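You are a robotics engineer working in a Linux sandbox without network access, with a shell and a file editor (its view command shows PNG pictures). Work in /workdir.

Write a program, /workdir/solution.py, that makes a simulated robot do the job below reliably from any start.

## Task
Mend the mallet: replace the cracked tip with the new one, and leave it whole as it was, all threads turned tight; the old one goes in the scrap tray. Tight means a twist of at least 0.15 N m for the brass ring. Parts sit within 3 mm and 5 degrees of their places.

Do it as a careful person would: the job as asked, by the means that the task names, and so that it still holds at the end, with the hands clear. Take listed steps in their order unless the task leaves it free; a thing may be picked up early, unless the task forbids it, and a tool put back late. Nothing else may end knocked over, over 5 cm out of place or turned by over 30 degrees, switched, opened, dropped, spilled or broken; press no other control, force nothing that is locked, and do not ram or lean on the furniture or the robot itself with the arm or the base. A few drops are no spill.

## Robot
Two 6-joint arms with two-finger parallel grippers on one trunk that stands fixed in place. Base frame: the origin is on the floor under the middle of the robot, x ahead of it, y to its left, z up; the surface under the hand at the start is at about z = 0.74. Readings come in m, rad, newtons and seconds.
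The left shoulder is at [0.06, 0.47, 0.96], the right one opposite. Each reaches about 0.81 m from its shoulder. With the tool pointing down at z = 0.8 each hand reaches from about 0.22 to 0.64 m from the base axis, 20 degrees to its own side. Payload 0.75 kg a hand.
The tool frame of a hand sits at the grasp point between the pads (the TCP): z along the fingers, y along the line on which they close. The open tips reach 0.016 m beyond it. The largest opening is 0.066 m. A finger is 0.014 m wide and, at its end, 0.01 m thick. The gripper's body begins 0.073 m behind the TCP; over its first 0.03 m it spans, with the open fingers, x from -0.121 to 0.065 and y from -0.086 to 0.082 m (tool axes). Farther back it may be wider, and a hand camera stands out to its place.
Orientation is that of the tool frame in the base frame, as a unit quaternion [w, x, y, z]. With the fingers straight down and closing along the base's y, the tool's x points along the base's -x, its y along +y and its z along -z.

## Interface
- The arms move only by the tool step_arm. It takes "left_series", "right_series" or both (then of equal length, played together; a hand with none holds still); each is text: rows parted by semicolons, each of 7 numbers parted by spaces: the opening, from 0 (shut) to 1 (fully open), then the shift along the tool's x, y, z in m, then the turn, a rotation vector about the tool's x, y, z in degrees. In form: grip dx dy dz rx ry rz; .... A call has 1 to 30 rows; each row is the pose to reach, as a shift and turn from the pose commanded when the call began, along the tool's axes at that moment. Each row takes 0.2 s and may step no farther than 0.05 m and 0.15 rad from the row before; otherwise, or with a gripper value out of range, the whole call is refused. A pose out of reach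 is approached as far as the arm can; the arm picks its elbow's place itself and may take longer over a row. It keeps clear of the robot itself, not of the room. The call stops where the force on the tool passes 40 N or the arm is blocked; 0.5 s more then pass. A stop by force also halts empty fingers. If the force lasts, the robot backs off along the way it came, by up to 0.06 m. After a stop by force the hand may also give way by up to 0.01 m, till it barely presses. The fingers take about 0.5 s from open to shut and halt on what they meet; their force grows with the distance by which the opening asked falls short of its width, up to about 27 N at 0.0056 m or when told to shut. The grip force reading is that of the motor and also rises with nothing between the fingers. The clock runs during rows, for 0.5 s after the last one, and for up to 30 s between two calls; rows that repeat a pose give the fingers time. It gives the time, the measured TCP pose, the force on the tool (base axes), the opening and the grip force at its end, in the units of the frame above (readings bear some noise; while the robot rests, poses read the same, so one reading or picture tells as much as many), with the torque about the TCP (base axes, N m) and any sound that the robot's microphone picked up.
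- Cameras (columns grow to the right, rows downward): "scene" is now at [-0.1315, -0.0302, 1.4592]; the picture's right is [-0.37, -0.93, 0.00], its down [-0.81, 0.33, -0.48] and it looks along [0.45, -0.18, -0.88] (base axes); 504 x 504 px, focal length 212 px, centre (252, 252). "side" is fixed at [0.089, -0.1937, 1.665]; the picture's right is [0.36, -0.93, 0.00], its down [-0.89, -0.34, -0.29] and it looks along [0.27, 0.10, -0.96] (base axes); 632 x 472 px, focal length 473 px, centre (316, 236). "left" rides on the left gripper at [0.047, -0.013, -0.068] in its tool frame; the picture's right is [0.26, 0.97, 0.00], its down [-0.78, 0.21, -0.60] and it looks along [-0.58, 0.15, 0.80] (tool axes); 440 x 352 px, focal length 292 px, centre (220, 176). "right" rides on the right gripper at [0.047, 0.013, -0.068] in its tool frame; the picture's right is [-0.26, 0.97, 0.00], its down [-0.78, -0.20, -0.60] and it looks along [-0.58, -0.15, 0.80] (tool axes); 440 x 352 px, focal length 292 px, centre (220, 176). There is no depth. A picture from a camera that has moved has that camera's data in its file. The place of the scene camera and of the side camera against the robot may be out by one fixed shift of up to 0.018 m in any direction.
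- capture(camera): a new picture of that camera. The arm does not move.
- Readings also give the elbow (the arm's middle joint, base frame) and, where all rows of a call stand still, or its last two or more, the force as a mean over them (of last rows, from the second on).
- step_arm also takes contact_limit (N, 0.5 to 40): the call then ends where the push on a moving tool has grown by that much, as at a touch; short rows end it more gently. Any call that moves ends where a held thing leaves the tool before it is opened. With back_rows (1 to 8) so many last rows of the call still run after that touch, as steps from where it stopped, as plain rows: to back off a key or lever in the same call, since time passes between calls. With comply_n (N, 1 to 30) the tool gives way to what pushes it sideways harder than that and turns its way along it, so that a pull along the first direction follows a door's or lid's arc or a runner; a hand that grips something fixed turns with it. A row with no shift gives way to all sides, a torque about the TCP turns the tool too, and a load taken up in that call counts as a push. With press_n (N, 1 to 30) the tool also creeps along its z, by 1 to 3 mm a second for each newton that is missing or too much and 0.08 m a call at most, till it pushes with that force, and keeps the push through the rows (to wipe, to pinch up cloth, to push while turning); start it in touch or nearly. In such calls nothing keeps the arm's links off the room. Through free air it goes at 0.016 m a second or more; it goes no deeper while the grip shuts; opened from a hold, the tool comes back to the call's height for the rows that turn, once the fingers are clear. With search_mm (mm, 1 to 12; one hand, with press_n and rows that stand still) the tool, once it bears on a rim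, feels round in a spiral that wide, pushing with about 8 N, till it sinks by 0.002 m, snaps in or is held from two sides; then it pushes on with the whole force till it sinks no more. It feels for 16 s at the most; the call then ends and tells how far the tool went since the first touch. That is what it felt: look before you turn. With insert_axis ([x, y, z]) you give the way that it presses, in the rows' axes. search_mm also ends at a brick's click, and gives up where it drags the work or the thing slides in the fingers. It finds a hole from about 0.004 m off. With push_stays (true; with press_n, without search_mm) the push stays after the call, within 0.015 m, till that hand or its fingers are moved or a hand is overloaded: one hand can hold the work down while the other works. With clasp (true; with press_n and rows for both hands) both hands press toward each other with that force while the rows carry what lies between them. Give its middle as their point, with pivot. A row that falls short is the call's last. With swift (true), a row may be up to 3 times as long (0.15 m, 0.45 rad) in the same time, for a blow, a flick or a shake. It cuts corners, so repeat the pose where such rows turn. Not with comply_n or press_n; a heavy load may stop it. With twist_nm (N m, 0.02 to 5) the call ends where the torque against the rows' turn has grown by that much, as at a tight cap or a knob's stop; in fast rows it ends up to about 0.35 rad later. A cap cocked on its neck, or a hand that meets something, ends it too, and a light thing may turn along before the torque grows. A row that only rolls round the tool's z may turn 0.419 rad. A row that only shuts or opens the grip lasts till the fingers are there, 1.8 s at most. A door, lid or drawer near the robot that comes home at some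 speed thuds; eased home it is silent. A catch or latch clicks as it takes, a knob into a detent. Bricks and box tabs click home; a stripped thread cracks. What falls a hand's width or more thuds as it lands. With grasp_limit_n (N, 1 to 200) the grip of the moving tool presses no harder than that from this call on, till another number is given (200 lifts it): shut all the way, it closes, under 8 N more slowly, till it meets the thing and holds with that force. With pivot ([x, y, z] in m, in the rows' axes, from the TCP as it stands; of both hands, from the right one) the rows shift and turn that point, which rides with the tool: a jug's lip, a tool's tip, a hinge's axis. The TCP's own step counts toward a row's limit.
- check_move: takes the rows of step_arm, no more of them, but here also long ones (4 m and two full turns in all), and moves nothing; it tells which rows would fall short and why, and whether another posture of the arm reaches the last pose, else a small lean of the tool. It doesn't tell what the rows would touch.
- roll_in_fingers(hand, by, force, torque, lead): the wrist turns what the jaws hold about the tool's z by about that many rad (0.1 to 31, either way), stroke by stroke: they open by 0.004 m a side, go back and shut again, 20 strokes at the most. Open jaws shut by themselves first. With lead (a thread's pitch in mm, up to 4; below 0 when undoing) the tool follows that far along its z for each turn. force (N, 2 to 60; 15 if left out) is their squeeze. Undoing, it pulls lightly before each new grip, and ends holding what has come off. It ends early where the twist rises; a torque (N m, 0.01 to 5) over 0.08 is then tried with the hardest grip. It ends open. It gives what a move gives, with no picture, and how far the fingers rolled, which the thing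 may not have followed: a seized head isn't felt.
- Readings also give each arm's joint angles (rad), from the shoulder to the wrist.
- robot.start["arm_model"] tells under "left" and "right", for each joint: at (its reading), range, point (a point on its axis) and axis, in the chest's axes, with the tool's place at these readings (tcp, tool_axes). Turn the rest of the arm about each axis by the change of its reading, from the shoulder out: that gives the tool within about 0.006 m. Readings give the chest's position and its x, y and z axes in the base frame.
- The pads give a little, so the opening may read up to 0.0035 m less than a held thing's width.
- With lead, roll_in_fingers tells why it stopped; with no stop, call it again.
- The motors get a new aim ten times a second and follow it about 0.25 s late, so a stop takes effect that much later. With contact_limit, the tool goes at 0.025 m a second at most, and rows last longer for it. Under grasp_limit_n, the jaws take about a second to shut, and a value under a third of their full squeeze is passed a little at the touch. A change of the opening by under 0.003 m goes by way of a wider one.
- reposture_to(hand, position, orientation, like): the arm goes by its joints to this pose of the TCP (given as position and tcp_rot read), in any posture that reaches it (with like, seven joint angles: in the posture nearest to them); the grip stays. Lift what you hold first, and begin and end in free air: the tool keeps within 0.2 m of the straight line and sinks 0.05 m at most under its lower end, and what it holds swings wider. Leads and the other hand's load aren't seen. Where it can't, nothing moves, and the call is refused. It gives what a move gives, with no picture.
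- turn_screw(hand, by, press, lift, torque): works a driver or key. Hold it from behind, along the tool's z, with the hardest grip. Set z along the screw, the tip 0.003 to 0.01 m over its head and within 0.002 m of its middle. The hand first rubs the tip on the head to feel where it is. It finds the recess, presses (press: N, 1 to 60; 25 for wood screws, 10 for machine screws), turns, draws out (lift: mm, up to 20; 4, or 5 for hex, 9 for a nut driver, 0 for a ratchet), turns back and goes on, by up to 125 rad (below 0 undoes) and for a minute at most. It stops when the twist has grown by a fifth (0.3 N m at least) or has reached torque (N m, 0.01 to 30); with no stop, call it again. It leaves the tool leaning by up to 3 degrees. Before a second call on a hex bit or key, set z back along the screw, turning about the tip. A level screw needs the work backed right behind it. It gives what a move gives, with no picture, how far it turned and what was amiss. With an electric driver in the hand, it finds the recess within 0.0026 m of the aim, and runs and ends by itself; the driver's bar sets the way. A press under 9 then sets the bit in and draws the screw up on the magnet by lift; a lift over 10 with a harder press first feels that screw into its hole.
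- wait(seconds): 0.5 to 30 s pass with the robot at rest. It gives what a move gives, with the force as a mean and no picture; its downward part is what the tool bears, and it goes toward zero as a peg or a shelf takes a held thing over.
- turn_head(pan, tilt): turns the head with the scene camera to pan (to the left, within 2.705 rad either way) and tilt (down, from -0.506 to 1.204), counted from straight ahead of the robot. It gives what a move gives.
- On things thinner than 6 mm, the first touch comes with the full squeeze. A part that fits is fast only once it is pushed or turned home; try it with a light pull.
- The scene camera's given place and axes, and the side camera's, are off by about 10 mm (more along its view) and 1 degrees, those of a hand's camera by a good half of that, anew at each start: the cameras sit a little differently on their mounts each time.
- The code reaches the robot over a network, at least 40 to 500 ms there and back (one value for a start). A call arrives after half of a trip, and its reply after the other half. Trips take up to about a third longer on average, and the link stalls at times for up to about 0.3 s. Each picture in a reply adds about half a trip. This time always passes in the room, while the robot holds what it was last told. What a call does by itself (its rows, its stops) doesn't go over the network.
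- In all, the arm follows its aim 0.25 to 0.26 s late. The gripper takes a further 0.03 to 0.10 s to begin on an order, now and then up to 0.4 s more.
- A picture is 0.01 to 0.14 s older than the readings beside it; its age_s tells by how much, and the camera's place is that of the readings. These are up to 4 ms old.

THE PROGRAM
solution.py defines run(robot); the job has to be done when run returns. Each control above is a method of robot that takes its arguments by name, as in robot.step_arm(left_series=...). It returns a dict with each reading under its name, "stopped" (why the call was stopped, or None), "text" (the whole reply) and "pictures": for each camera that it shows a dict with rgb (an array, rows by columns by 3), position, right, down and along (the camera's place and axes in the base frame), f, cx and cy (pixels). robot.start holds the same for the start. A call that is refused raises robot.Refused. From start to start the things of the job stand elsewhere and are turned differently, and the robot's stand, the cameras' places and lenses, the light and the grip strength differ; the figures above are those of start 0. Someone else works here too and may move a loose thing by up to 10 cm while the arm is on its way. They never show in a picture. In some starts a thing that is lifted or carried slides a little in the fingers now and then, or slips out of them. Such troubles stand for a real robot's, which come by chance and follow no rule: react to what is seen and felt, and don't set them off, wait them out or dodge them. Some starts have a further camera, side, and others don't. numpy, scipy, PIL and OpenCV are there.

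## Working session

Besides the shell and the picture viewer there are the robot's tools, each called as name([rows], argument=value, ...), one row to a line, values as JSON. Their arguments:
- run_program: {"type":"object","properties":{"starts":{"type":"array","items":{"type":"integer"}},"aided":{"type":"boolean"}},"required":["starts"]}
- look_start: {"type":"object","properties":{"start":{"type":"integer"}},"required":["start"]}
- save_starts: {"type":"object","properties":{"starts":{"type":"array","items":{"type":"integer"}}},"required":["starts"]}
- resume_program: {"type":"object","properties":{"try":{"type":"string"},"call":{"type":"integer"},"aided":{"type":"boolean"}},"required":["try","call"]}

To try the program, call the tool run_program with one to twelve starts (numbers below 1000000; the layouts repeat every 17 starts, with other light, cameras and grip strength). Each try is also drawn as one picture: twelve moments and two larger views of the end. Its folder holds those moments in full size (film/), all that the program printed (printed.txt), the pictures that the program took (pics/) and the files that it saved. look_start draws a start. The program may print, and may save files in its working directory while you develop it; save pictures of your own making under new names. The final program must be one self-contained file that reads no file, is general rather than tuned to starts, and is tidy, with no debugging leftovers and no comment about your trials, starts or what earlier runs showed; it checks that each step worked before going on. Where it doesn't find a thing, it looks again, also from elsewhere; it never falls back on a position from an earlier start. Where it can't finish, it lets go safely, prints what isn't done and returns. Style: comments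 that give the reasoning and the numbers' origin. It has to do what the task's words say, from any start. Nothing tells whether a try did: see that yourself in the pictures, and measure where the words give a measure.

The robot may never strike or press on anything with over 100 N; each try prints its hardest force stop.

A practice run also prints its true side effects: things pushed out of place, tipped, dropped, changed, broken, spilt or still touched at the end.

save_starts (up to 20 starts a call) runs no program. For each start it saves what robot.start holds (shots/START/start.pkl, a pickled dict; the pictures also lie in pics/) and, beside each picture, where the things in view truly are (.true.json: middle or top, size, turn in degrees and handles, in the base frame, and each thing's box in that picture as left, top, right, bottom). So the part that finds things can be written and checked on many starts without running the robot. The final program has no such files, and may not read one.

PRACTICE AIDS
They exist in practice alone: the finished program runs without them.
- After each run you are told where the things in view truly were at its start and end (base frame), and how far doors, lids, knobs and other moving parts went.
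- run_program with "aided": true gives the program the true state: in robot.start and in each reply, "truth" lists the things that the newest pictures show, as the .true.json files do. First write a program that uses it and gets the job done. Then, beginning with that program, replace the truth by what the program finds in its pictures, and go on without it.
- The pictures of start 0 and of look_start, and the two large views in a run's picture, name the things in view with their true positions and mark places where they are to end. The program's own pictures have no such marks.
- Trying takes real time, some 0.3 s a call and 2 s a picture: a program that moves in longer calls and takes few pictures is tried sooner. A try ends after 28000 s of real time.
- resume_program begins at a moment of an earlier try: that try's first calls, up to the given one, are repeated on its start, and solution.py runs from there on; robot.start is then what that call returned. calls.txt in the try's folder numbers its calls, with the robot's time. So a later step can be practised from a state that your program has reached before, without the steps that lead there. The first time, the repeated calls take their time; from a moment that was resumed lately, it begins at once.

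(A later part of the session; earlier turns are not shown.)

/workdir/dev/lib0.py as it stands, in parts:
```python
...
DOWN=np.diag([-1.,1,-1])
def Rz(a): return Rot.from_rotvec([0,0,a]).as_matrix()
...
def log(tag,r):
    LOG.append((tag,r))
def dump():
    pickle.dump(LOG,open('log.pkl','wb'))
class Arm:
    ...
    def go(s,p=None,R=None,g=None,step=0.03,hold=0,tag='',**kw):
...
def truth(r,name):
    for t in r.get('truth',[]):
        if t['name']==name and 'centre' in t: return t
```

```bash
cd /workdir; ls runs/004_start0 runs/004_start0/pics | head -70; head -c 3500 runs/004_start0/printed.txt | cut -c1-600; grep -n -i -B1 -A1 "allow" runs/004_start0/printed.txt | cut -c1-200; cat runs/004_start0/calls.txt | cut -c1-150 | head -8
cat > dev/mont.py <<'E'
import sys
from PIL import Image, ImageDraw
out=sys.argv[1]; cols=int(sys.argv[2]); sc=float(sys.argv[3]); fs=sys.argv[4:]
ims=[Image.open(f).convert('RGB') for f in fs]
ims=[m.resize((int(m.width*sc),int(m.height*sc)),Image.LANCZOS) for m in ims]
w=max(m.width for m in ims); h=max(m.height for m in ims)
W=Image.new('RGB',(w*cols,h*((len(ims)+cols-1)//cols)))
for i,m in enumerate(ims):
    ImageDraw.Draw(m).text((3,3),'/'.join(fs[i].split('/')[-3::2]),fill=(255,0,255))
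    W.paste(m,(w*(i%cols),h*(i//cols)))
W.save(out)
E
python3 dev/mont.py tmp/a.png 4 1 runs/004_start0/pics/*right.png
```

```text
runs/004_start0:
calls.txt
film
film.png
log.pkl
pics
printed.txt
solution.py

runs/004_start0/pics:
000_left.json
000_left.png
000_right.json
000_right.png
000_scene.json
000_scene.png
000_side.json
000_side.png
003_right.json
003_right.png
006_right.json
006_right.png
008_right.json
008_right.png
010_right.json
010_right.png
012_right.json
012_right.png
015_right.json
015_right.png
017_right.json
017_right.png
020_right.json
020_right.png
022_right.json
022_right.png
025_right.json
025_right.png
027_right.json
027_right.png
029_right.json
029_right.png
031_right.json
031_right.png
033_right.json
033_right.png
['Refused', 'start']
dict_keys(['stopped', 'text', 'time_s', 'left_position', 'left_tcp_rot', 'left_force', 'left_ft_torque', 'left_grip_width', 'left_grasp_force', 'left_joint angles', 'left_elbow', 'right_position', 'right_tcp_rot', 'right_force', 'right_ft_torque', 'right_grip_width', 'right_grasp_force', 'right_joint angles', 'right_elbow', 'chest position', 'chest axes', 'head pan, tilt', 'truth', 'pictures', 'arm_model'])
[{'name': 'tip', 'centre': [0.297, -0.254, 0.76], 'size': [0.024, 0.024, 0.024], 'yaw': 160.0, 'tilt': 0, 'foot_top_z': [0.748, 0.772]}, {'name': 'brass ring', 'centre': [0.36, -0.08, 0.805], 'size': [0.037, 0.037, 0.014], 'yaw': -90.0, 'tilt': 0, 'foot_top_z': [0.798, 0.812]}, {'name': 'cracked tip', 'centre': [0.36, -0.08, 0.813], 'size': [0.024, 0.024, 0.024], 'yaw': -90.0, 'tilt': 0, 'foot_top_z': [0.801, 0.825]}, {'name': 'scrap tray', 'top': [0.34, 0.03, 0.752], 'size': [0.079, 0.079], 'yaw': -90.0}, {'name': 'scrap tray', 'centre': [0.34, 0.03, 0.759], 'size': [0.085, 0.085, 0.022], 'ya
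park t 2.2 cmd [0.33 0.25 1.02] err [-1.1 -2.6  1. ] rot [-0.4562  0.228   0.2344] F [4.8, -4.8, 2.1] w 0.0659 None [] real 1.6
time_s: 2.2
left_position: [0.3289, 0.2474, 1.021]
left_tcp_rot: [-0.008, 0.001, 1.0, 0.007]
left_force: [4.8, -4.8, 2.1]
left_ft_torque: [0.06, 0.09, 0.1]
left_grip_width: 0.0659
left_grasp_force: 0.1
left_joint angles: [0.693, -0.012, 0.0, 1.717, 0.0, 1.459, 0.689]
left_elbow: [0.104, 0.4357, 1.2603]
right_position: [0.4121, -0.2976, 1.0343]
right_tcp_rot: [-0.01, -0.001, 1.0, -0.004]
right_force: [1.2, 0.5, 0.1]
right_ft_torque: [0.02, 0.12, -0.01]
right_grip_width: 0.0661
right_grasp_force: 0.0
right_joint angles: [0.456, 0.126, 0.0, 1.499, 0.0, 1.539, 0.452]
right_elbow: [0.1488, -0.4267, 1.249]
left joints allow a turn about the tool's z of: [3.665, -2.269]
chest position: [-0.0, 0.0, 0.9601]
chest axes: [[1.0, 0.0, 0.0], [0.0, 1.0, 0.0], [0.0, 0.0, 1.0]]
head pan, tilt: [-0.38, 1.066]
dict_keys(['stopped', 'text', 'time_s', 'left_position', 'left_tcp_rot', 'left_force', 'left_ft_torque', 'left_grip_width', 'left_grasp_force', 'left_joint angles', 'left_elbow', 'right_position', 'right_tcp_rot', 'right_force', 'right_ft_torque', 'right_grip_width', 'right_grasp_force', 'right_joint angles', 'right_elbow', "left joints allow a turn about the tool's z of", 'chest position', 'chest axes', 'head pan, tilt', 'truth', 'pictures'])
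above t 4.4 cmd [ 0.36  -0.08   1.005] err [ 0.7 -2.6 -1.3] rot [-0.6875 -0.2292  0.1146] F [-6.7, -9.2, -4.4] w 0.0661 None [] real 1.7
taken
dict_keys(['stopped', 'text', 'taken', 'truth', 'pictures'])
above t 5.8 cmd [ 0.36  -0.08   0.925] err [3.2 0.7 4.8] rot [-0.1146 -0.6875 -0.1146] F [1.9, 0.8
21-right_elbow: [0.1488, -0.4267, 1.249]
22:left joints allow a turn about the tool's z of: [3.665, -2.269]
23-chest position: [-0.0, 0.0, 0.9601]
--
25-head pan, tilt: [-0.38, 1.066]
26:dict_keys(['stopped', 'text', 'time_s', 'left_position', 'left_tcp_rot', 'left_force', 'left_ft_torque', 'left_grip_width', 'left_grasp_force', 'left_joint angles', 'left_elbow', 'right_position', 
27-above t 4.4 cmd [ 0.36  -0.08   1.005] err [ 0.7 -2.6 -1.3] rot [-0.6875 -0.2292  0.1146] F [-6.7, -9.2, -4.4] w 0.0661 None [] real 1.7
1 2.2 s step_arm
2 4.4 s step_arm
3 4.5 s capture
4 5.8 s step_arm
5 5.9 s capture
6 7.1 s step_arm
7 7.3 s capture
8 8.1 s step_arm
```

View /workdir/tmp/a.png

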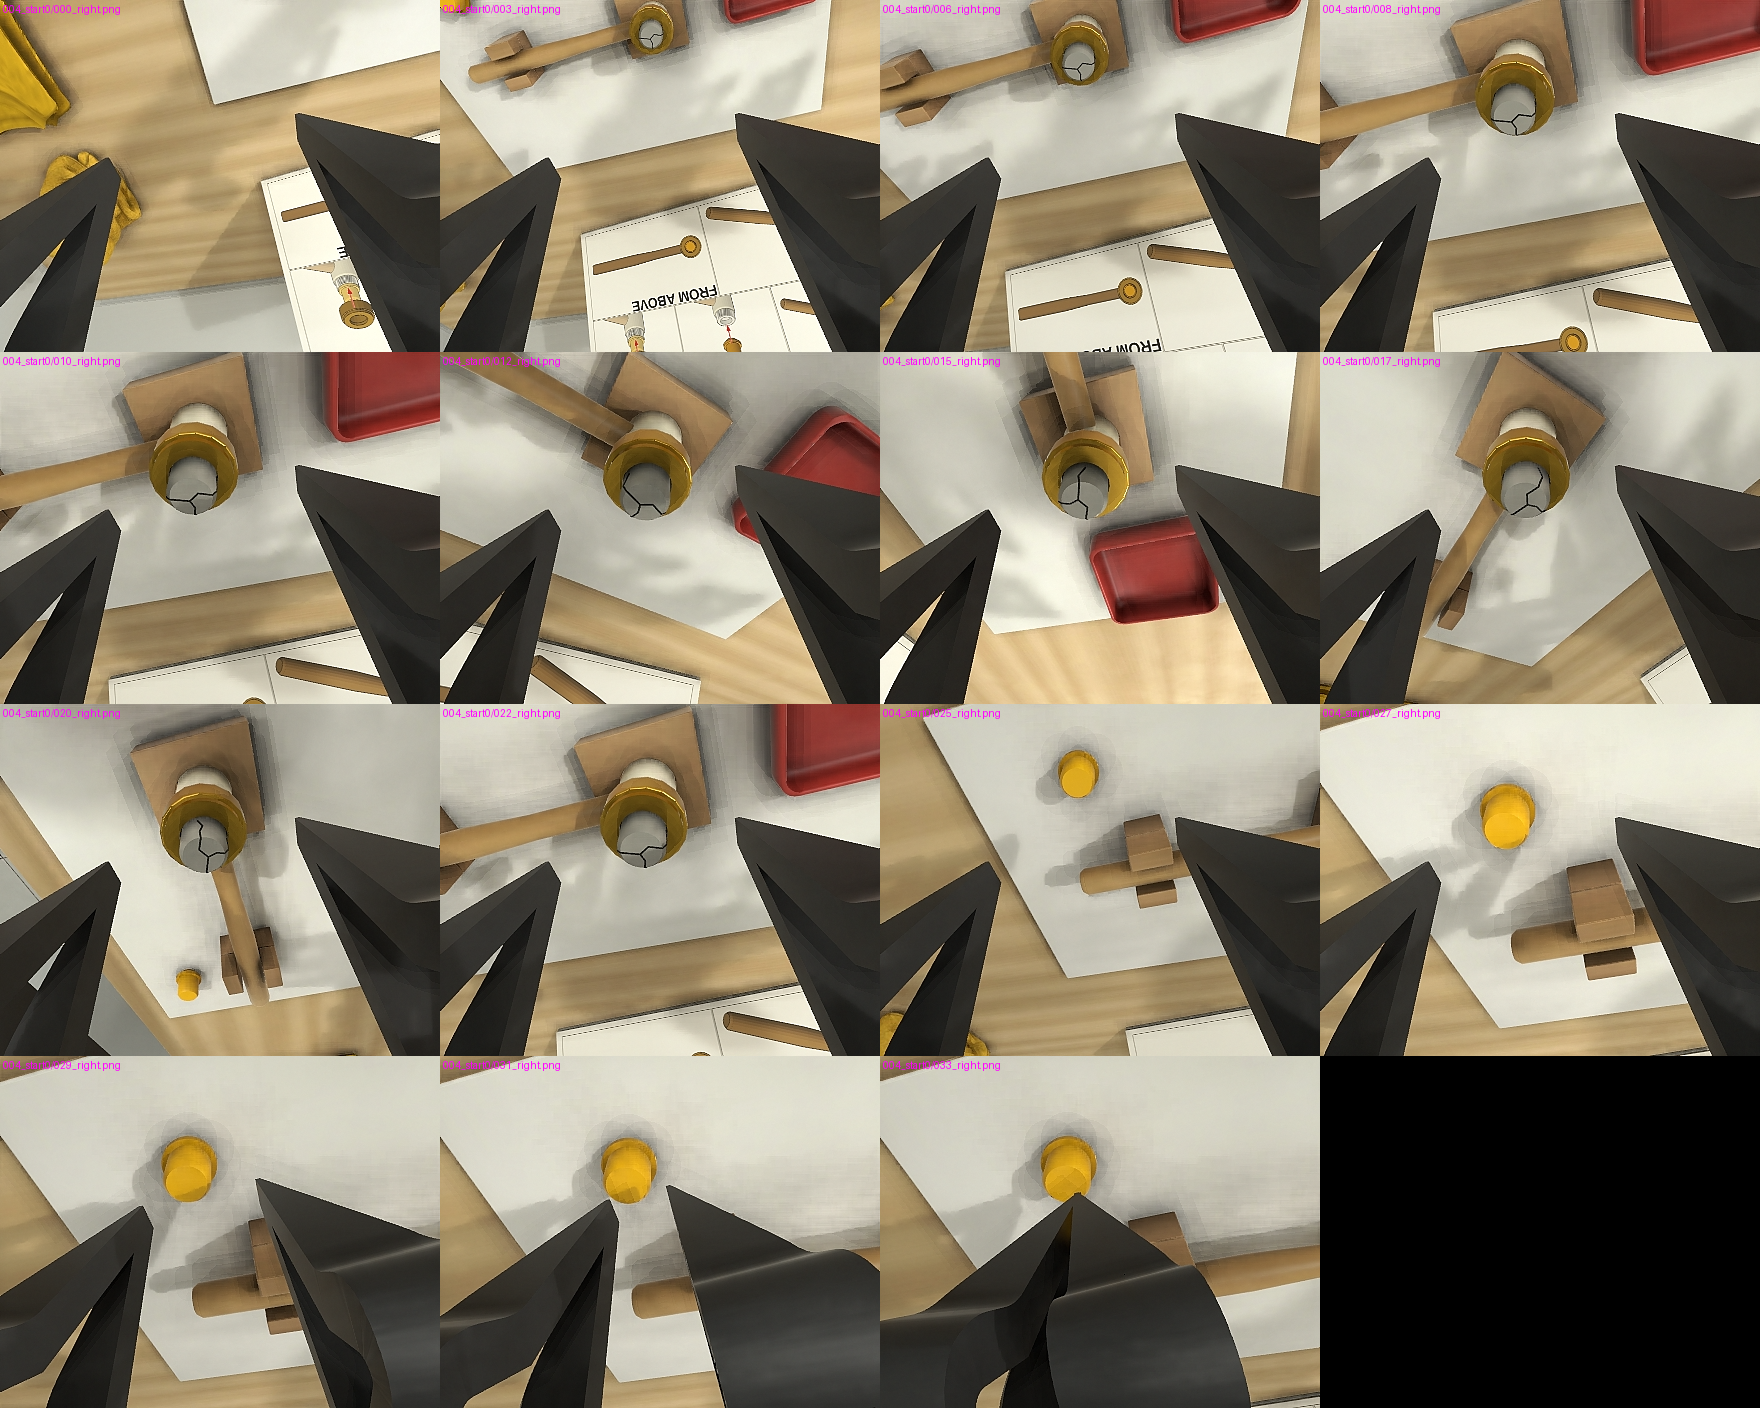

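```bash
cd /workdir; python3 -c "
from PIL import Image
P='runs/004_start0/pics/%03d_right.png'
c=[(10,(110,10,290,190)),(15,(120,10,300,190)),(29,(100,40,280,220)),(33,(110,60,290,240)),(20,(150,200,330,380)),(27,(200,120,380,300))]
W=Image.new('RGB',(1800,1200))
for i,(k,b) in enumerate(c): W.paste(Image.open(P%k).crop(b).resize((600,600),Image.BICUBIC),(600*(i%3),600*(i//3)))
W.save('tmp/a.png')
"
```

```text
(no output)
```

View /workdir/tmp/a.png

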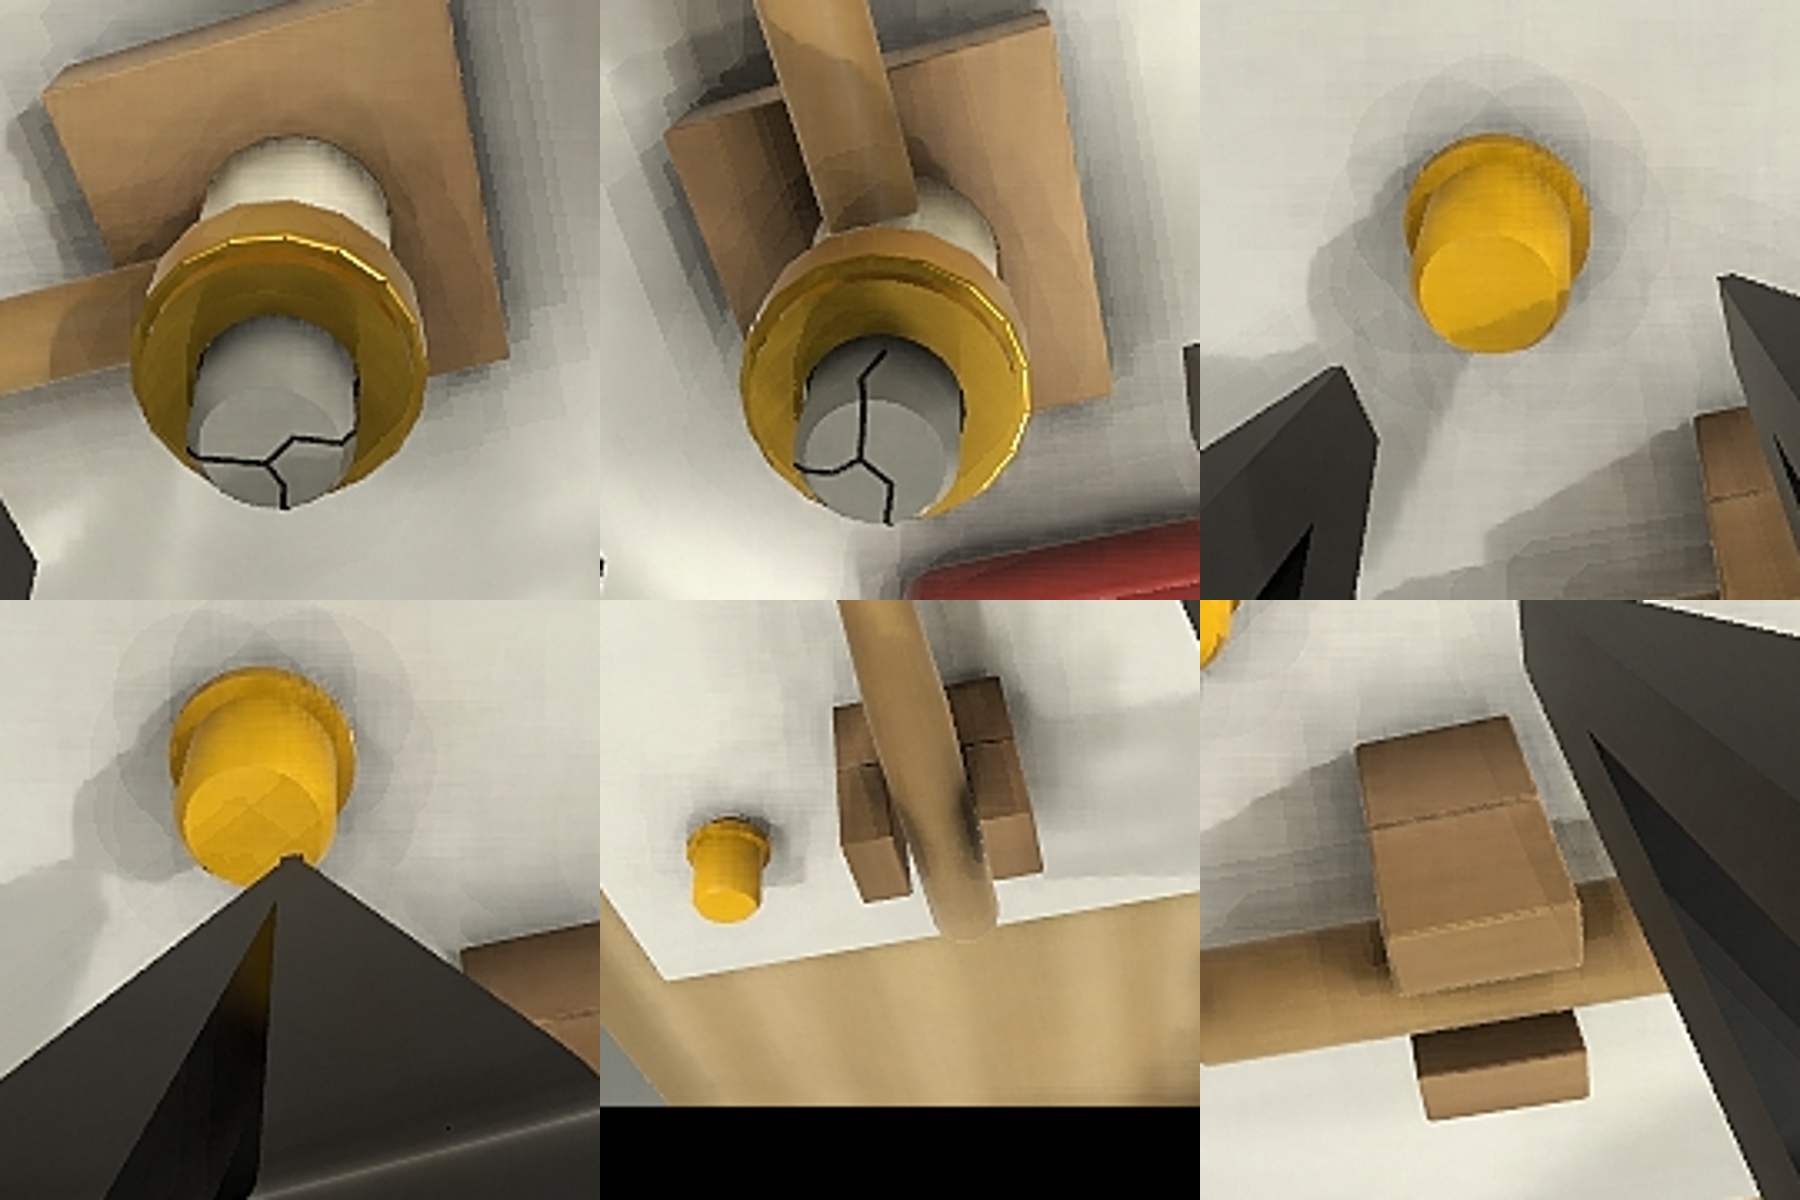

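```bash
cd /workdir; cat > dev/ov.py <<'E'
import sys,pickle,numpy as np,cv2
np.set_printoptions(precision=4, suppress=True, linewidth=160)
from scipy.spatial.transform import Rotation as Rot
def proj(p,X):
    d=np.asarray(X)-p['position']; z=d@p['along']
    return np.stack([p['cx']+p['f']*(d@p['right'])/z,p['cy']+p['f']*(d@p['down'])/z],-1)
def q2R(q): return Rot.from_quat([q[1],q[2],q[3],q[0]]).as_matrix()
L=pickle.load(open(sys.argv[1]+'/log.pkl','rb'))
a=np.linspace(0,2*np.pi,40); C=np.stack([np.cos(a),np.sin(a),0*a],1)
ims=[];last=None
for tag,r in L:
    if 'right_position' in r: last=r
    if 'pictures' in r and 'right' in r['pictures']:
        p=r['pictures']['right']; im=p['rgb'][:,:,::-1].copy()
        R=q2R(last['right_tcp_rot']); 
        print(R.T@(p['position']-last['right_position']),R.T@p['right'],R.T@p['along'],p['age_s'],[ (t['name'],t.get('box')) for t in r['truth']][:2])
        def pl(X,c): cv2.polylines(im,[np.int32(proj(p,X)*16)],False,c,1,cv2.LINE_AA,4)
        for z in (.798,.812): pl([.36,-.08,z]+.0185*C,(255,0,0))
        pl([.36,-.08,.825]+.009*C,(255,0,0))
        pl([.297,-.254,.748]+.012*C,(255,0,0));pl([.297,-.254,.772]+.009*C,(255,0,0))
        B=np.array([[.25,.09],[.51,.09],[.51,-.33],[.25,-.33],[.25,.09]])
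        for i in range(4):
            X=np.c_[np.linspace(B[i],B[i+1],50),np.full(50,.748)]
            X=X[(X-p['position'])@p['along']>0.03]
            if len(X)>1: pl(X,(0,0,255))
        w=last['right_grip_width']/2
        for s in (-1,1): pl(last['right_position']+np.array([[0,s*w,0],[0,s*w,.016]])@R.T,(0,255,0))
        ims.append(im)
ims=[ims[i] for i in (0,2,3,5,7,8,10,12,13)]
cv2.imwrite('tmp/a.png',np.vstack([np.hstack(ims[i*3:i*3+3]) for i in range(3)]))
E
python3 dev/ov.py runs/004_start0
```

```text
[ 0.0467  0.0131 -0.0677] [-0.2549  0.967  -0.0001] [-0.577  -0.1521  0.8026] 0.087 [('tip', None), ('brass ring', None)]
[ 0.0468  0.013  -0.0671] [-0.2538  0.9673 -0.0004] [-0.5773 -0.1512  0.8024] 0.087 [('tip', None), ('brass ring', None)]
[ 0.0468  0.0133 -0.0677] [-0.2558  0.9667 -0.0008] [-0.5772 -0.1522  0.8024] 0.087 [('tip', None), ('brass ring', None)]
[ 0.0469  0.0127 -0.0673] [-0.2552  0.9669  0.    ] [-0.5771 -0.1523  0.8024] 0.097 [('tip', None), ('brass ring', None)]
[ 0.0469  0.0118 -0.0675] [-0.2535  0.9673  0.0002] [-0.5766 -0.1511  0.8029] 0.095 [('tip', None), ('brass ring', None)]
[ 0.0472  0.012  -0.0675] [-0.2539  0.9672  0.0005] [-0.5781 -0.1522  0.8017] 0.08 [('tip', None), ('brass ring', None)]
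[ 0.0473  0.0135 -0.0675] [-0.2556  0.9668  0.001 ] [-0.577  -0.1534  0.8023] 0.071 [('tip', None), ('brass ring', None)]
[ 0.0474  0.0129 -0.0674] [-0.2577  0.9662  0.0005] [-0.5781 -0.1546  0.8012] 0.093 [('tip', None), ('brass ring', None)]
[ 0.0467  0.0127 -0.0676] [-0.25    0.9683 -0.004 ] [-0.5794 -0.1463  0.8019] 0.098 [('tip', None), ('brass ring', None)]
[ 0.0472  0.0124 -0.0678] [-0.2549  0.967  -0.0003] [-0.5762 -0.1516  0.8032] 0.095 [('tip', None), ('brass ring', None)]
[ 0.0466  0.0127 -0.0666] [-0.2556  0.9668 -0.0018] [-0.5764 -0.1508  0.803 ] 0.096 [('tip', None), ('brass ring', None)]
[ 0.0468  0.0128 -0.0677] [-0.2549  0.967  -0.0002] [-0.5768 -0.152   0.8025] 0.086 [('tip', None), ('brass ring', None)]
[ 0.0468  0.0124 -0.0675] [-0.2548  0.967   0.0001] [-0.5765 -0.152   0.8028] 0.087 [('tip', None), ('brass ring', None)]
[ 0.0468  0.0129 -0.0678] [-0.2559  0.9667 -0.    ] [-0.5765 -0.1526  0.8027] 0.087 [('tip', None), ('brass ring', None)]
```

View /workdir/tmp/a.png

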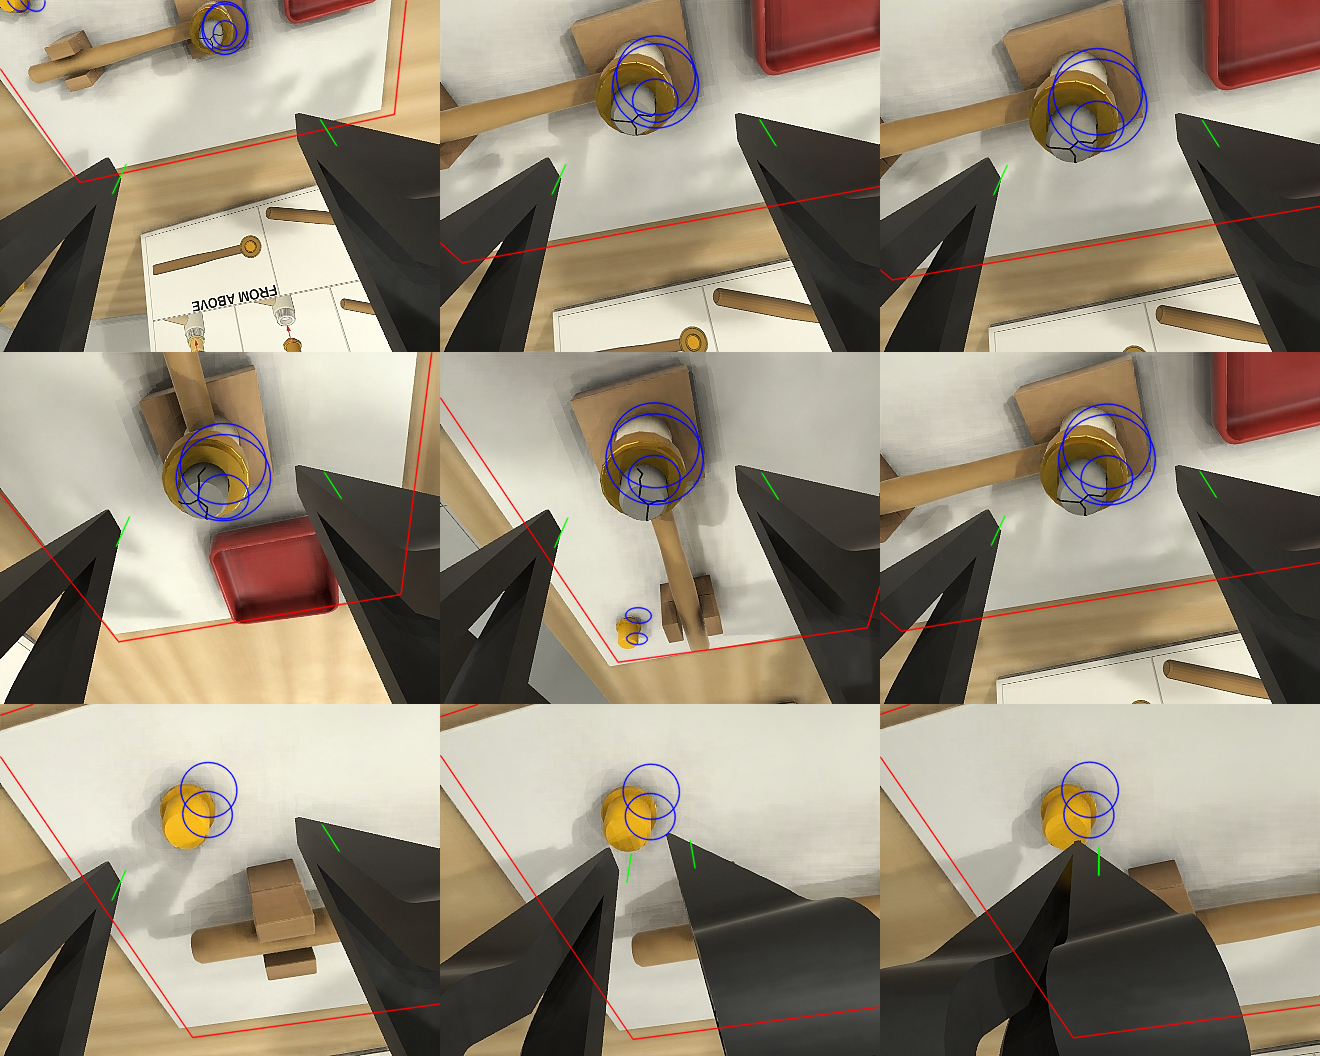

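```bash
cd /workdir; python3 - <<'E'
import pickle,numpy as np,cv2
np.set_printoptions(precision=4, suppress=True, linewidth=200)
from scipy.spatial.transform import Rotation as Rot
def q2R(q): return Rot.from_quat([q[1],q[2],q[3],q[0]]).as_matrix()
ims=[]
for s in range(8):
    st=pickle.load(open(f'shots/{s}/start.pkl','rb'))
    for h in ('right','left'):
        p=st['pictures'][h]; R=q2R(st[h+'_tcp_rot'])
        if s<4: print(s,h,R.T@(p['position']-st[h+'_position']),R.T@p['right'],R.T@p['along'],st[h+'_grip_width'])
        im=p['rgb'][:,:,::-1]
        ims.append(im if h=='right' else im[:,::-1])
cv2.imwrite('tmp/a.png',np.vstack([np.hstack(ims[i*4:i*4+4]) for i in range(4)]))
im=cv2.imread('runs/004_start0/pics/029_right.png')[:,:,::-1]
print(im[108,154:170].T); print(im[108,208:224].T); print(im[250,124:140].T)
E
```

```text
0 right [ 0.047   0.0128 -0.0676] [-0.2545  0.967   0.0007] [-0.5779 -0.1527  0.8016] 0.0661
0 left [ 0.0471 -0.0123 -0.0676] [0.258  0.9661 0.0004] [-0.5758  0.1534  0.8031] 0.0659
1 right [ 0.0475  0.0132 -0.0677] [-0.2574  0.9663 -0.0003] [-0.5769 -0.1533  0.8023] 0.0659
1 left [ 0.0475 -0.0124 -0.0675] [ 0.2553  0.9669 -0.0008] [-0.5758  0.1527  0.8033] 0.0659
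2 right [ 0.0482  0.0126 -0.0677] [-0.2566  0.9665  0.0013] [-0.578  -0.1546  0.8011] 0.0661
2 left [ 0.0478 -0.0129 -0.0673] [0.2572 0.9663 0.0027] [-0.5777  0.1516  0.802 ] 0.0662
3 right [ 0.0481  0.0123 -0.0675] [-0.2579  0.9662 -0.0003] [-0.5763 -0.1536  0.8027] 0.066
3 left [ 0.0479 -0.0129 -0.0674] [0.256  0.9668 0.    ] [-0.5772  0.1527  0.8022] 0.0658
[[142 139 138 138 135 137 148 144 132 115 119 110 175 172 174 180]
 [140 137 135 135 131 132 137 121  99  80  84  75 138 132 131 135]
 [128 126 125 124 121 120 114  77  33   5  10   3  66  51  40  35]]
[[207 202 195 160 155 163 164 163 160 179 163 164 164 164 164 165]
 [156 154 150 116 111 118 118 118 124 159 155 160 161 160 160 161]
 [ 46  56  63  31  20  24  23  26  52 120 138 149 150 150 150 150]]
[[45 44 45 43 45 44 45 43 43 45 45 45 45 46 44 44]
 [44 42 43 41 43 43 44 42 42 42 42 42 43 43 41 42]
 [40 38 38 36 38 37 38 37 38 38 38 37 38 38 36 37]]
```

View /workdir/tmp/a.png

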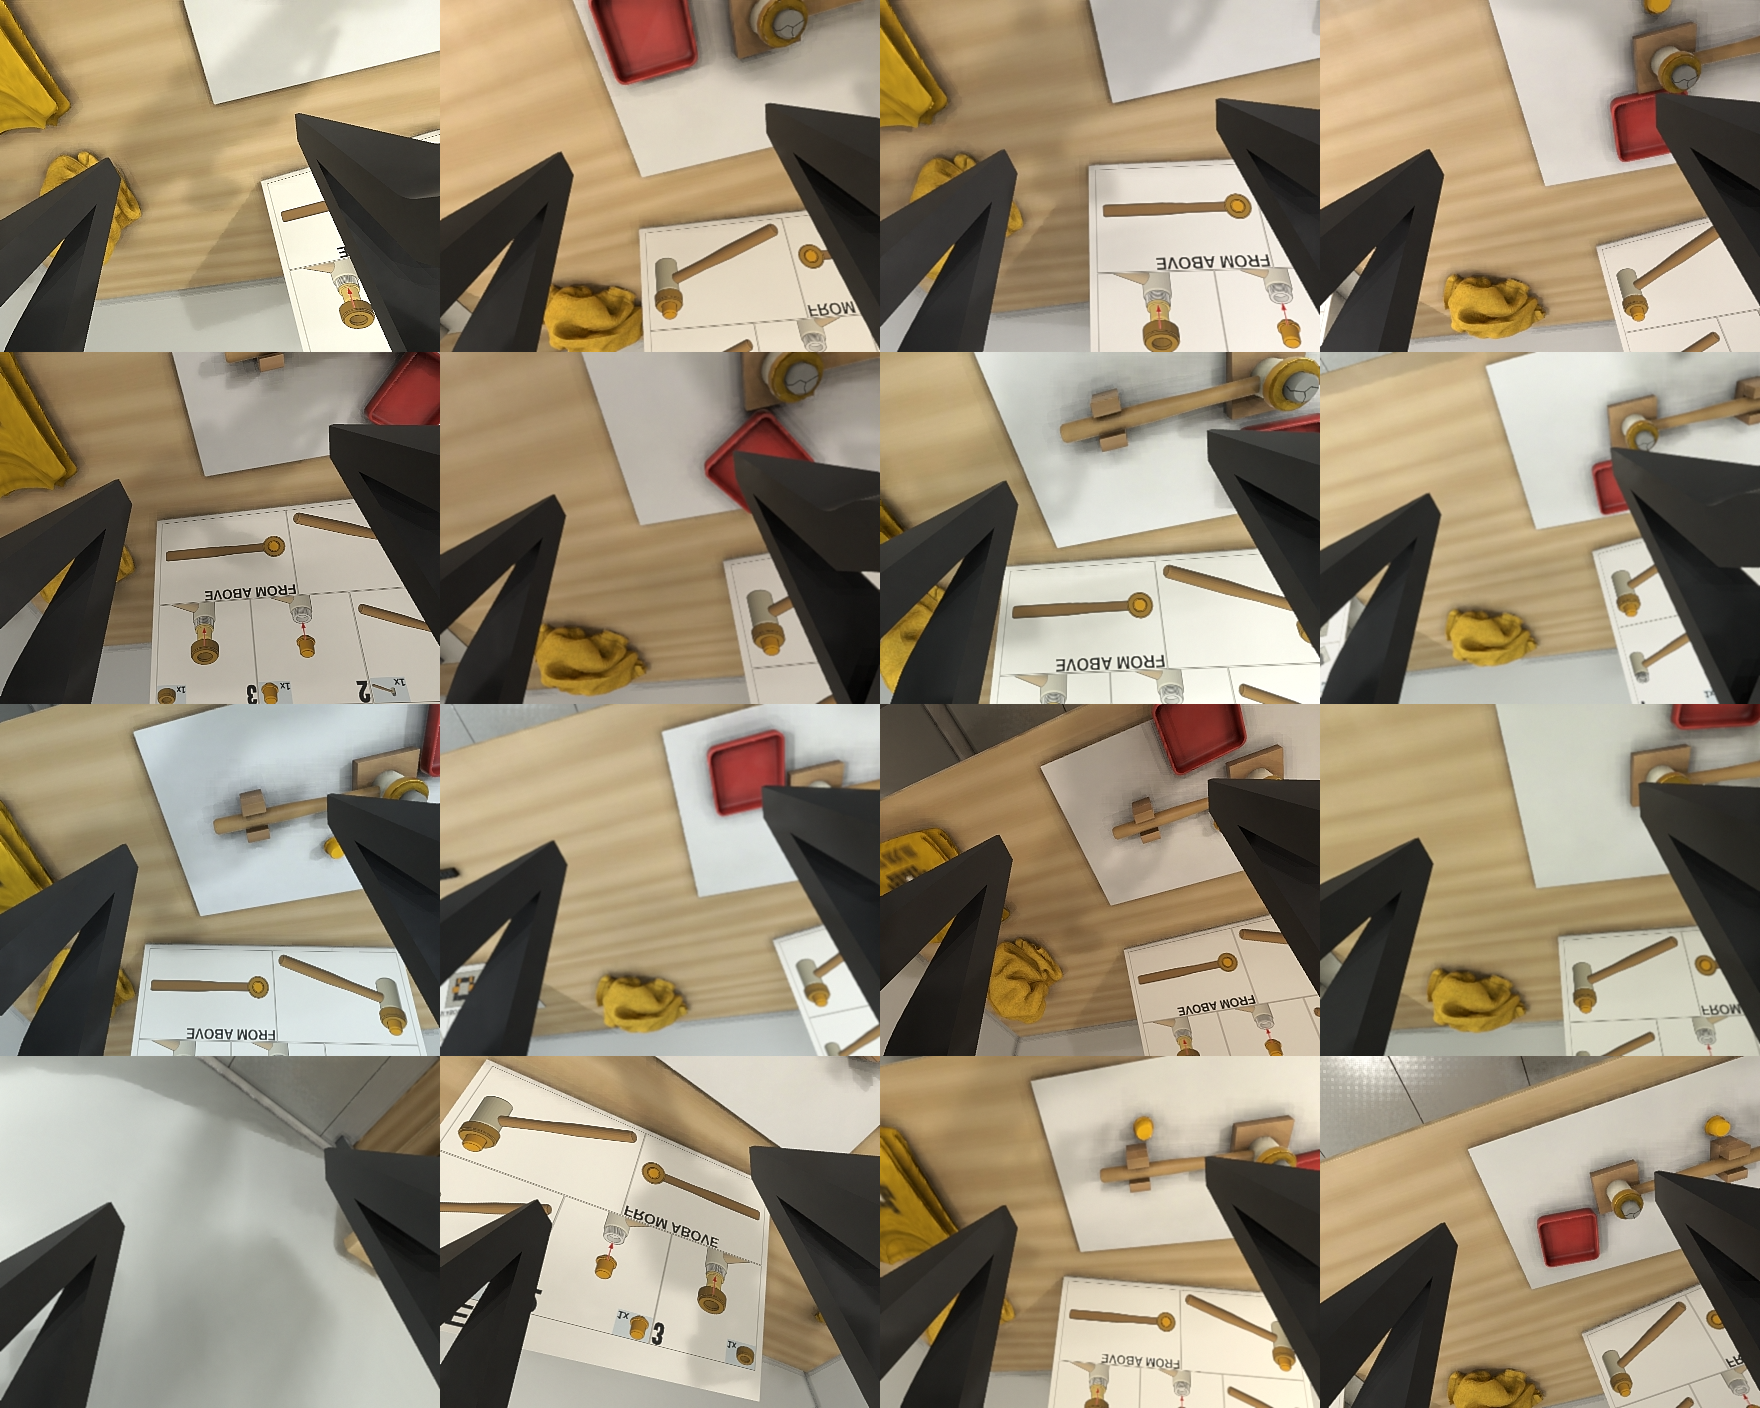

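```bash
cd /workdir; cat > dev/e2.py <<'E'
def run(robot):
    A={s:Arm(robot,s) for s in ('left','right')}
    ring=np.array(truth(robot.start,'brass ring')['centre'])
    log('start',robot.start)
    def cap(side,tag):
        r=robot.capture(camera=side); log(tag,r); return r
    sg={'left':1,'right':-1}
    for s in A: A[s].go([0.30,sg[s]*0.36,1.04],DOWN,tag='park')
    for s in A:
        a=A[s]
        sh=np.array([0.06,sg[s]*0.47,0])
        d=ring-sh; d[2]=0; dist=np.linalg.norm(d); u=d/dist
        side=np.cross([0,0,1],u)
        a.go(sh+u*min(dist,0.5)+[0,0,0.95],DOWN,tag='near')
        for g in (1,0.75,0.55,0.3,0.0):
            a.go(g=g,hold=1,tag='grip'); cap(s,'fing')
        a.go(g=1)
        if dist<0.6:
            for h,yaw,tilt,tl in ((0.12,0,10,0),(0.06,0,5,0),(0.045,0,0,0),(0.045,60,0,0),(0.045,120,0,0),(0.045,60,0,0),(0.045,-60,0,0),(0.045,-120,0,0),(0.045,-60,0,0),(0.06,0,20,0),(0.06,0,10,15),(0.06,0,10,-15),(0.05,0,0,0)):
                R=Rot.from_rotvec(-side*np.radians(tilt)+u*np.radians(tl)).as_matrix()@Rz(np.radians(yaw*sg[s]*-1))@DOWN
                a.go(ring+[0,0,h],R,hold=1,tag='view'); cap(s,'view')
            a.go(sh+u*min(dist,0.5)+[0,0,0.95],DOWN,tag='near')
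        a.go([0.30,sg[s]*0.36,1.04],DOWN,tag='park')
    dump()
E
sed -i 's/^        print(tag,.t.,/        if os.environ.get("V") or s.r["stopped"]: print(tag,"t",/' dev/lib0.py
cat dev/lib0.py dev/e2.py > solution.py
```

```text
(no output)
```

run_program(starts=[0,1,3,4,5,12], aided=true)

```text
start 0: the program ran to its end; ended at 65 s after 55 calls; force stops 0; side effects: none; picture: runs/005_start0/film.png
truly, at the start (base frame, m): tip middle [0.297, -0.254, 0.76], turned 160.0 degrees; brass ring middle [0.36, -0.08, 0.805], turned -90.0 degrees; cracked tip middle [0.36, -0.08, 0.813], turned -90.0 degrees; scrap tray top [0.34, 0.03, 0.752], turned -90.0 degrees; scrap tray middle [0.34, 0.03, 0.759], turned -90.0 degrees; mallet middle [0.36, -0.167, 0.777], turned -90.0 degrees; mallet work board middle [0.38, -0.12, 0.765], turned -90.0 degrees; folded yellow t-shirt middle [0.37, -0.605, 0.771], turned -89.0 degrees; mallet leaflet middle [0.723, -0.072, 0.873], turned -83.0 degrees; folded yellow t-shirt middle [0.38, -0.601, 0.75], turned -91.0 degrees
truly, at the end (base frame, m): tip middle [0.297, -0.254, 0.76], turned 160.0 degrees; brass ring middle [0.36, -0.08, 0.805], turned -90.0 degrees; cracked tip middle [0.36, -0.08, 0.813], turned -90.0 degrees; scrap tray top [0.34, 0.03, 0.752], turned -90.0 degrees; black two-by-four brick middle [0.37, 0.479, 0.746], turned -88.0 degrees; black two-by-four brick middle [0.274, 0.512, 0.746], turned -90.0 degrees; black two-by-four brick middle [0.324, 0.514, 0.746], turned 88.0 degrees; mallet middle [0.36, -0.167, 0.777], turned -90.0 degrees; black two-by-four brick middle [0.376, 0.545, 0.746], turned 86.0 degrees; black two-by-six brick middle [0.274, 0.588, 0.746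], turned 92.0 degrees; folded yellow t-shirt middle [0.37, -0.605, 0.771], turned -89.0 degrees; black two-by-six brick middle [0.324, 0.591, 0.746], turned -91.0 degrees; mallet work board middle [0.38, -0.12, 0.765], turned -90.0 degrees; folded yellow t-shirt middle [0.38, -0.601, 0.75], turned -91.0 degrees; yellow two-by-two brick middle [0.373, 0.603, 0.746], turned 95.0 degrees; scrap tray middle [0.34, 0.03, 0.759], turned -90.0 degrees

start 1: the program ran to its end; ended at 68 s after 55 calls; force stops 0; side effects: none; picture: runs/005_start1/film.png
truly, at the start (base frame, m): tip middle [0.301, -0.074, 0.76], turned -17.0 degrees; brass ring middle [0.36, -0.08, 0.805], turned -90.0 degrees; cracked tip middle [0.36, -0.08, 0.813], turned -90.0 degrees; scrap tray top [0.434, -0.06, 0.752], turned 89.0 degrees; mallet middle [0.36, -0.167, 0.777], turned -90.0 degrees; mallet work board middle [0.38, -0.12, 0.765], turned -90.0 degrees; scrap tray middle [0.434, -0.06, 0.759], turned 89.0 degrees; mallet leaflet middle [0.722, -0.189, 0.873], turned -100.0 degrees; folded yellow t-shirt middle [0.37, -0.605, 0.771], turned -89.0 degrees; folded yellow t-shirt middle [0.38, -0.601, 0.75], turned -91.0 degrees; crumpled yellow t-shirt middle [0.638, -0.587, 0.773]
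truly, at the end (base frame, m): tip middle [0.301, -0.074, 0.76], turned -17.0 degrees; brass ring middle [0.36, -0.08, 0.805], turned -90.0 degrees; cracked tip middle [0.36, -0.08, 0.813], turned -90.0 degrees; scrap tray top [0.434, -0.06, 0.752], turned 89.0 degrees; black two-by-four brick middle [0.37, 0.479, 0.746], turned -88.0 degrees; black two-by-four brick middle [0.274, 0.512, 0.746], turned -90.0 degrees; black two-by-four brick middle [0.324, 0.514, 0.746], turned 88.0 degrees; mallet middle [0.36, -0.167, 0.777], turned -90.0 degrees; black two-by-four brick middle [0.376, 0.545, 0.746], turned 86.0 degrees; black two-by-six brick middle [0.274, 0.588, 0.746], turned 92.0 degrees; black two-by-six brick middle [0.324, 0.591, 0.746], turned -91.0 degrees; folded yellow t-shirt middle [0.37, -0.605, 0.771], turned -89.0 degrees; mallet work board middle [0.38, -0.12, 0.765], turned -90.0 degrees; folded yellow t-shirt middle [0.38, -0.601, 0.75], turned -91.0 degrees; scrap tray middle [0.434, -0.06, 0.759], turned 89.0 degrees

start 3: the program ran to its end; ended at 93 s after 82 calls; force stops 0; side effects: none; picture: runs/005_start3/film.png
truly, at the start (base frame, m): tip middle [0.276, -0.043, 0.76], turned 174.0 degrees; brass ring middle [0.36, 0.02, 0.805], turned -90.0 degrees; cracked tip middle [0.36, 0.02, 0.813], turned -90.0 degrees; scrap tray top [0.447, 0.038, 0.752], turned 177.0 degrees; mallet middle [0.36, -0.067, 0.777], turned -90.0 degrees; mallet work board middle [0.38, -0.02, 0.765], turned -90.0 degrees; scrap tray middle [0.447, 0.038, 0.759], turned 177.0 degrees; mallet leaflet middle [0.651, -0.12, 0.873], turned -98.0 degrees; folded yellow t-shirt middle [0.37, -0.505, 0.771], turned -89.0 degrees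; folded yellow t-shirt middle [0.38, -0.5, 0.75], turned -91.0 degrees
truly, at the end (base frame, m): tip middle [0.276, -0.043, 0.76], turned 174.0 degrees; brass ring middle [0.36, 0.02, 0.805], turned -90.0 degrees; cracked tip middle [0.36, 0.02, 0.813], turned -90.0 degrees; scrap tray top [0.447, 0.038, 0.752], turned 177.0 degrees; folded yellow t-shirt middle [0.37, -0.505, 0.771], turned -89.0 degrees; folded yellow t-shirt middle [0.38, -0.5, 0.75], turned -91.0 degrees; black two-by-four brick middle [0.37, 0.579, 0.746], turned -88.0 degrees; black two-by-four brick middle [0.273, 0.612, 0.746], turned -90.0 degrees; black two-by-four brick middle [0.324, 0.614, 0.746], turned 88.0 degrees; black two-by-four brick middle [0.375, 0.645, 0.746], turned 86.0 degrees; mallet middle [0.36, -0.067, 0.777], turned -90.0 degrees; crumpled yellow t-shirt middle [0.639, -0.487, 0.773]; black two-by-six brick middle [0.274, 0.688, 0.746], turned 92.0 degrees; black two-by-six brick middle [0.324, 0.691, 0.746], turned -91.0 degrees

start 4: the program ran to its end; ended at 66 s after 55 calls; force stops 0; side effects: none; picture: runs/005_start4/film.png
truly, at the start (base frame, m): tip middle [0.528, -0.083, 0.76], turned 28.0 degrees; brass ring middle [0.46, -0.03, 0.805], turned -90.0 degrees; cracked tip middle [0.46, -0.03, 0.813], turned -90.0 degrees; scrap tray top [0.419, 0.051, 0.752], turned 89.0 degrees; mallet middle [0.46, -0.117, 0.777], turned -90.0 degrees; mallet work board middle [0.48, -0.07, 0.765], turned -90.0 degrees; scrap tray middle [0.419, 0.051, 0.759], turned 89.0 degrees
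truly, at the end (base frame, m): tip middle [0.528, -0.083, 0.76], turned 28.0 degrees; brass ring middle [0.46, -0.03, 0.805], turned -90.0 degrees; cracked tip middle [0.46, -0.03, 0.813], turned -90.0 degrees; scrap tray top [0.419, 0.051, 0.752], turned 89.0 degrees; black two-by-four brick middle [0.374, 0.562, 0.746], turned -90.0 degrees; folded yellow t-shirt middle [0.47, -0.555, 0.771], turned -89.0 degrees; black two-by-four brick middle [0.424, 0.564, 0.746], turned 88.0 degrees; black two-by-four brick middle [0.47, 0.529, 0.746], turned -88.0 degrees; folded yellow t-shirt middle [0.48, -0.551, 0.75], turned -91.0 degrees; black two-by-six brick middle [0.374, 0.638, 0.746], turned 92.0 degrees; mallet middle [0.46, -0.117, 0.777], turned -90.0 degrees; black two-by-four brick middle [0.476, 0.595, 0.746], turned 86.0 degrees; black two-by-six brick middle [0.424, 0.641, 0.746], turned -91.0 degrees; scrap tray middle [0.419, 0.051, 0.759], turned 89.0 degrees; mallet work board middle [0.48, -0.07, 0.765], turned -90.0 degrees

start 5: the program ran to its end; ended at 71 s after 55 calls; force stops 0; side effects: none; picture: runs/005_start5/film.png
truly, at the start (base frame, m): tip middle [0.458, -0.025, 0.76], turned -27.0 degrees; brass ring middle [0.41, 0.02, 0.805], turned -90.0 degrees; cracked tip middle [0.41, 0.02, 0.813], turned -90.0 degrees; scrap tray top [0.322, -0.035, 0.752], turned 6.0 degrees; scrap tray middle [0.322, -0.035, 0.759], turned 6.0 degrees; mallet middle [0.41, -0.067, 0.777], turned -90.0 degrees; mallet work board middle [0.43, -0.02, 0.765], turned -90.0 degrees
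truly, at the end (base frame, m): tip middle [0.458, -0.025, 0.76], turned -27.0 degrees; brass ring middle [0.41, 0.02, 0.805], turned -90.0 degrees; cracked tip middle [0.41, 0.02, 0.813], turned -90.0 degrees; scrap tray top [0.322, -0.035, 0.752], turned 6.0 degrees; folded yellow t-shirt middle [0.42, -0.505, 0.771], turned -89.0 degrees; folded yellow t-shirt middle [0.43, -0.501, 0.75], turned -91.0 degrees; black two-by-four brick middle [0.42, 0.579, 0.746], turned -88.0 degrees; black two-by-four brick middle [0.324, 0.612, 0.746], turned -90.0 degrees; black two-by-four brick middle [0.374, 0.614, 0.746], turned 88.0 degrees; black two-by-four brick middle [0.426, 0.645, 0.746], turned 86.0 degrees; mallet middle [0.41, -0.067, 0.777], turned -90.0 degrees; scrap tray middle [0.322, -0.035, 0.759], turned 6.0 degrees; black two-by-six brick middle [0.324, 0.688, 0.746], turned 92.0 degrees; black two-by-six brick middle [0.374, 0.691, 0.746], turned -91.0 degrees

start 12: the program ran to its end; ended at 62 s after 55 calls; force stops 0; side effects: none; picture: runs/005_start12/film.png
truly, at the start (base frame, m): tip middle [0.277, -0.103, 0.76], turned 81.0 degrees; brass ring middle [0.36, -0.13, 0.805], turned -90.0 degrees; cracked tip middle [0.36, -0.13, 0.813], turned -90.0 degrees; scrap tray top [0.34, -0.02, 0.752], turned -90.0 degrees; scrap tray middle [0.34, -0.02, 0.759], turned -90.0 degrees; mallet middle [0.36, -0.217, 0.777], turned -90.0 degrees; mallet work board middle [0.38, -0.17, 0.765], turned -90.0 degrees; mallet leaflet middle [0.699, -0.266, 0.873], turned -103.0 degrees; folded yellow t-shirt middle [0.37, -0.655, 0.771], turned -89.0 degrees; folded yellow t-shirt middle [0.38, -0.651, 0.75], turned -91.0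 degrees
truly, at the end (base frame, m): tip middle [0.277, -0.103, 0.76], turned 81.0 degrees; brass ring middle [0.36, -0.13, 0.805], turned -90.0 degrees; cracked tip middle [0.36, -0.13, 0.813], turned -90.0 degrees; scrap tray top [0.34, -0.02, 0.752], turned -90.0 degrees; black two-by-four brick middle [0.37, 0.429, 0.746], turned -88.0 degrees; black two-by-four brick middle [0.274, 0.462, 0.746], turned -90.0 degrees; black two-by-four brick middle [0.324, 0.464, 0.746], turned 88.0 degrees; mallet middle [0.36, -0.217, 0.777], turned -90.0 degrees; black two-by-four brick middle [0.376, 0.495, 0.746], turned 86.0 degrees; black two-by-six brick middle [0.274, 0.538, 0.746], turned 92.0 degrees; black two-by-six brick middle [0.324, 0.541, 0.746], turned -91.0 degrees; mallet work board middle [0.38, -0.17, 0.765], turned -90.0 degrees; yellow two-by-two brick middle [0.373, 0.553, 0.746], turned 95.0 degrees; folded yellow t-shirt middle [0.37, -0.655, 0.771], turned -89.0 degrees; folded yellow t-shirt middle [0.38, -0.651, 0.75], turned -91.0 degrees; white base plate middle [0.33, 0.679, 0.742], turned -88.0 degrees
```

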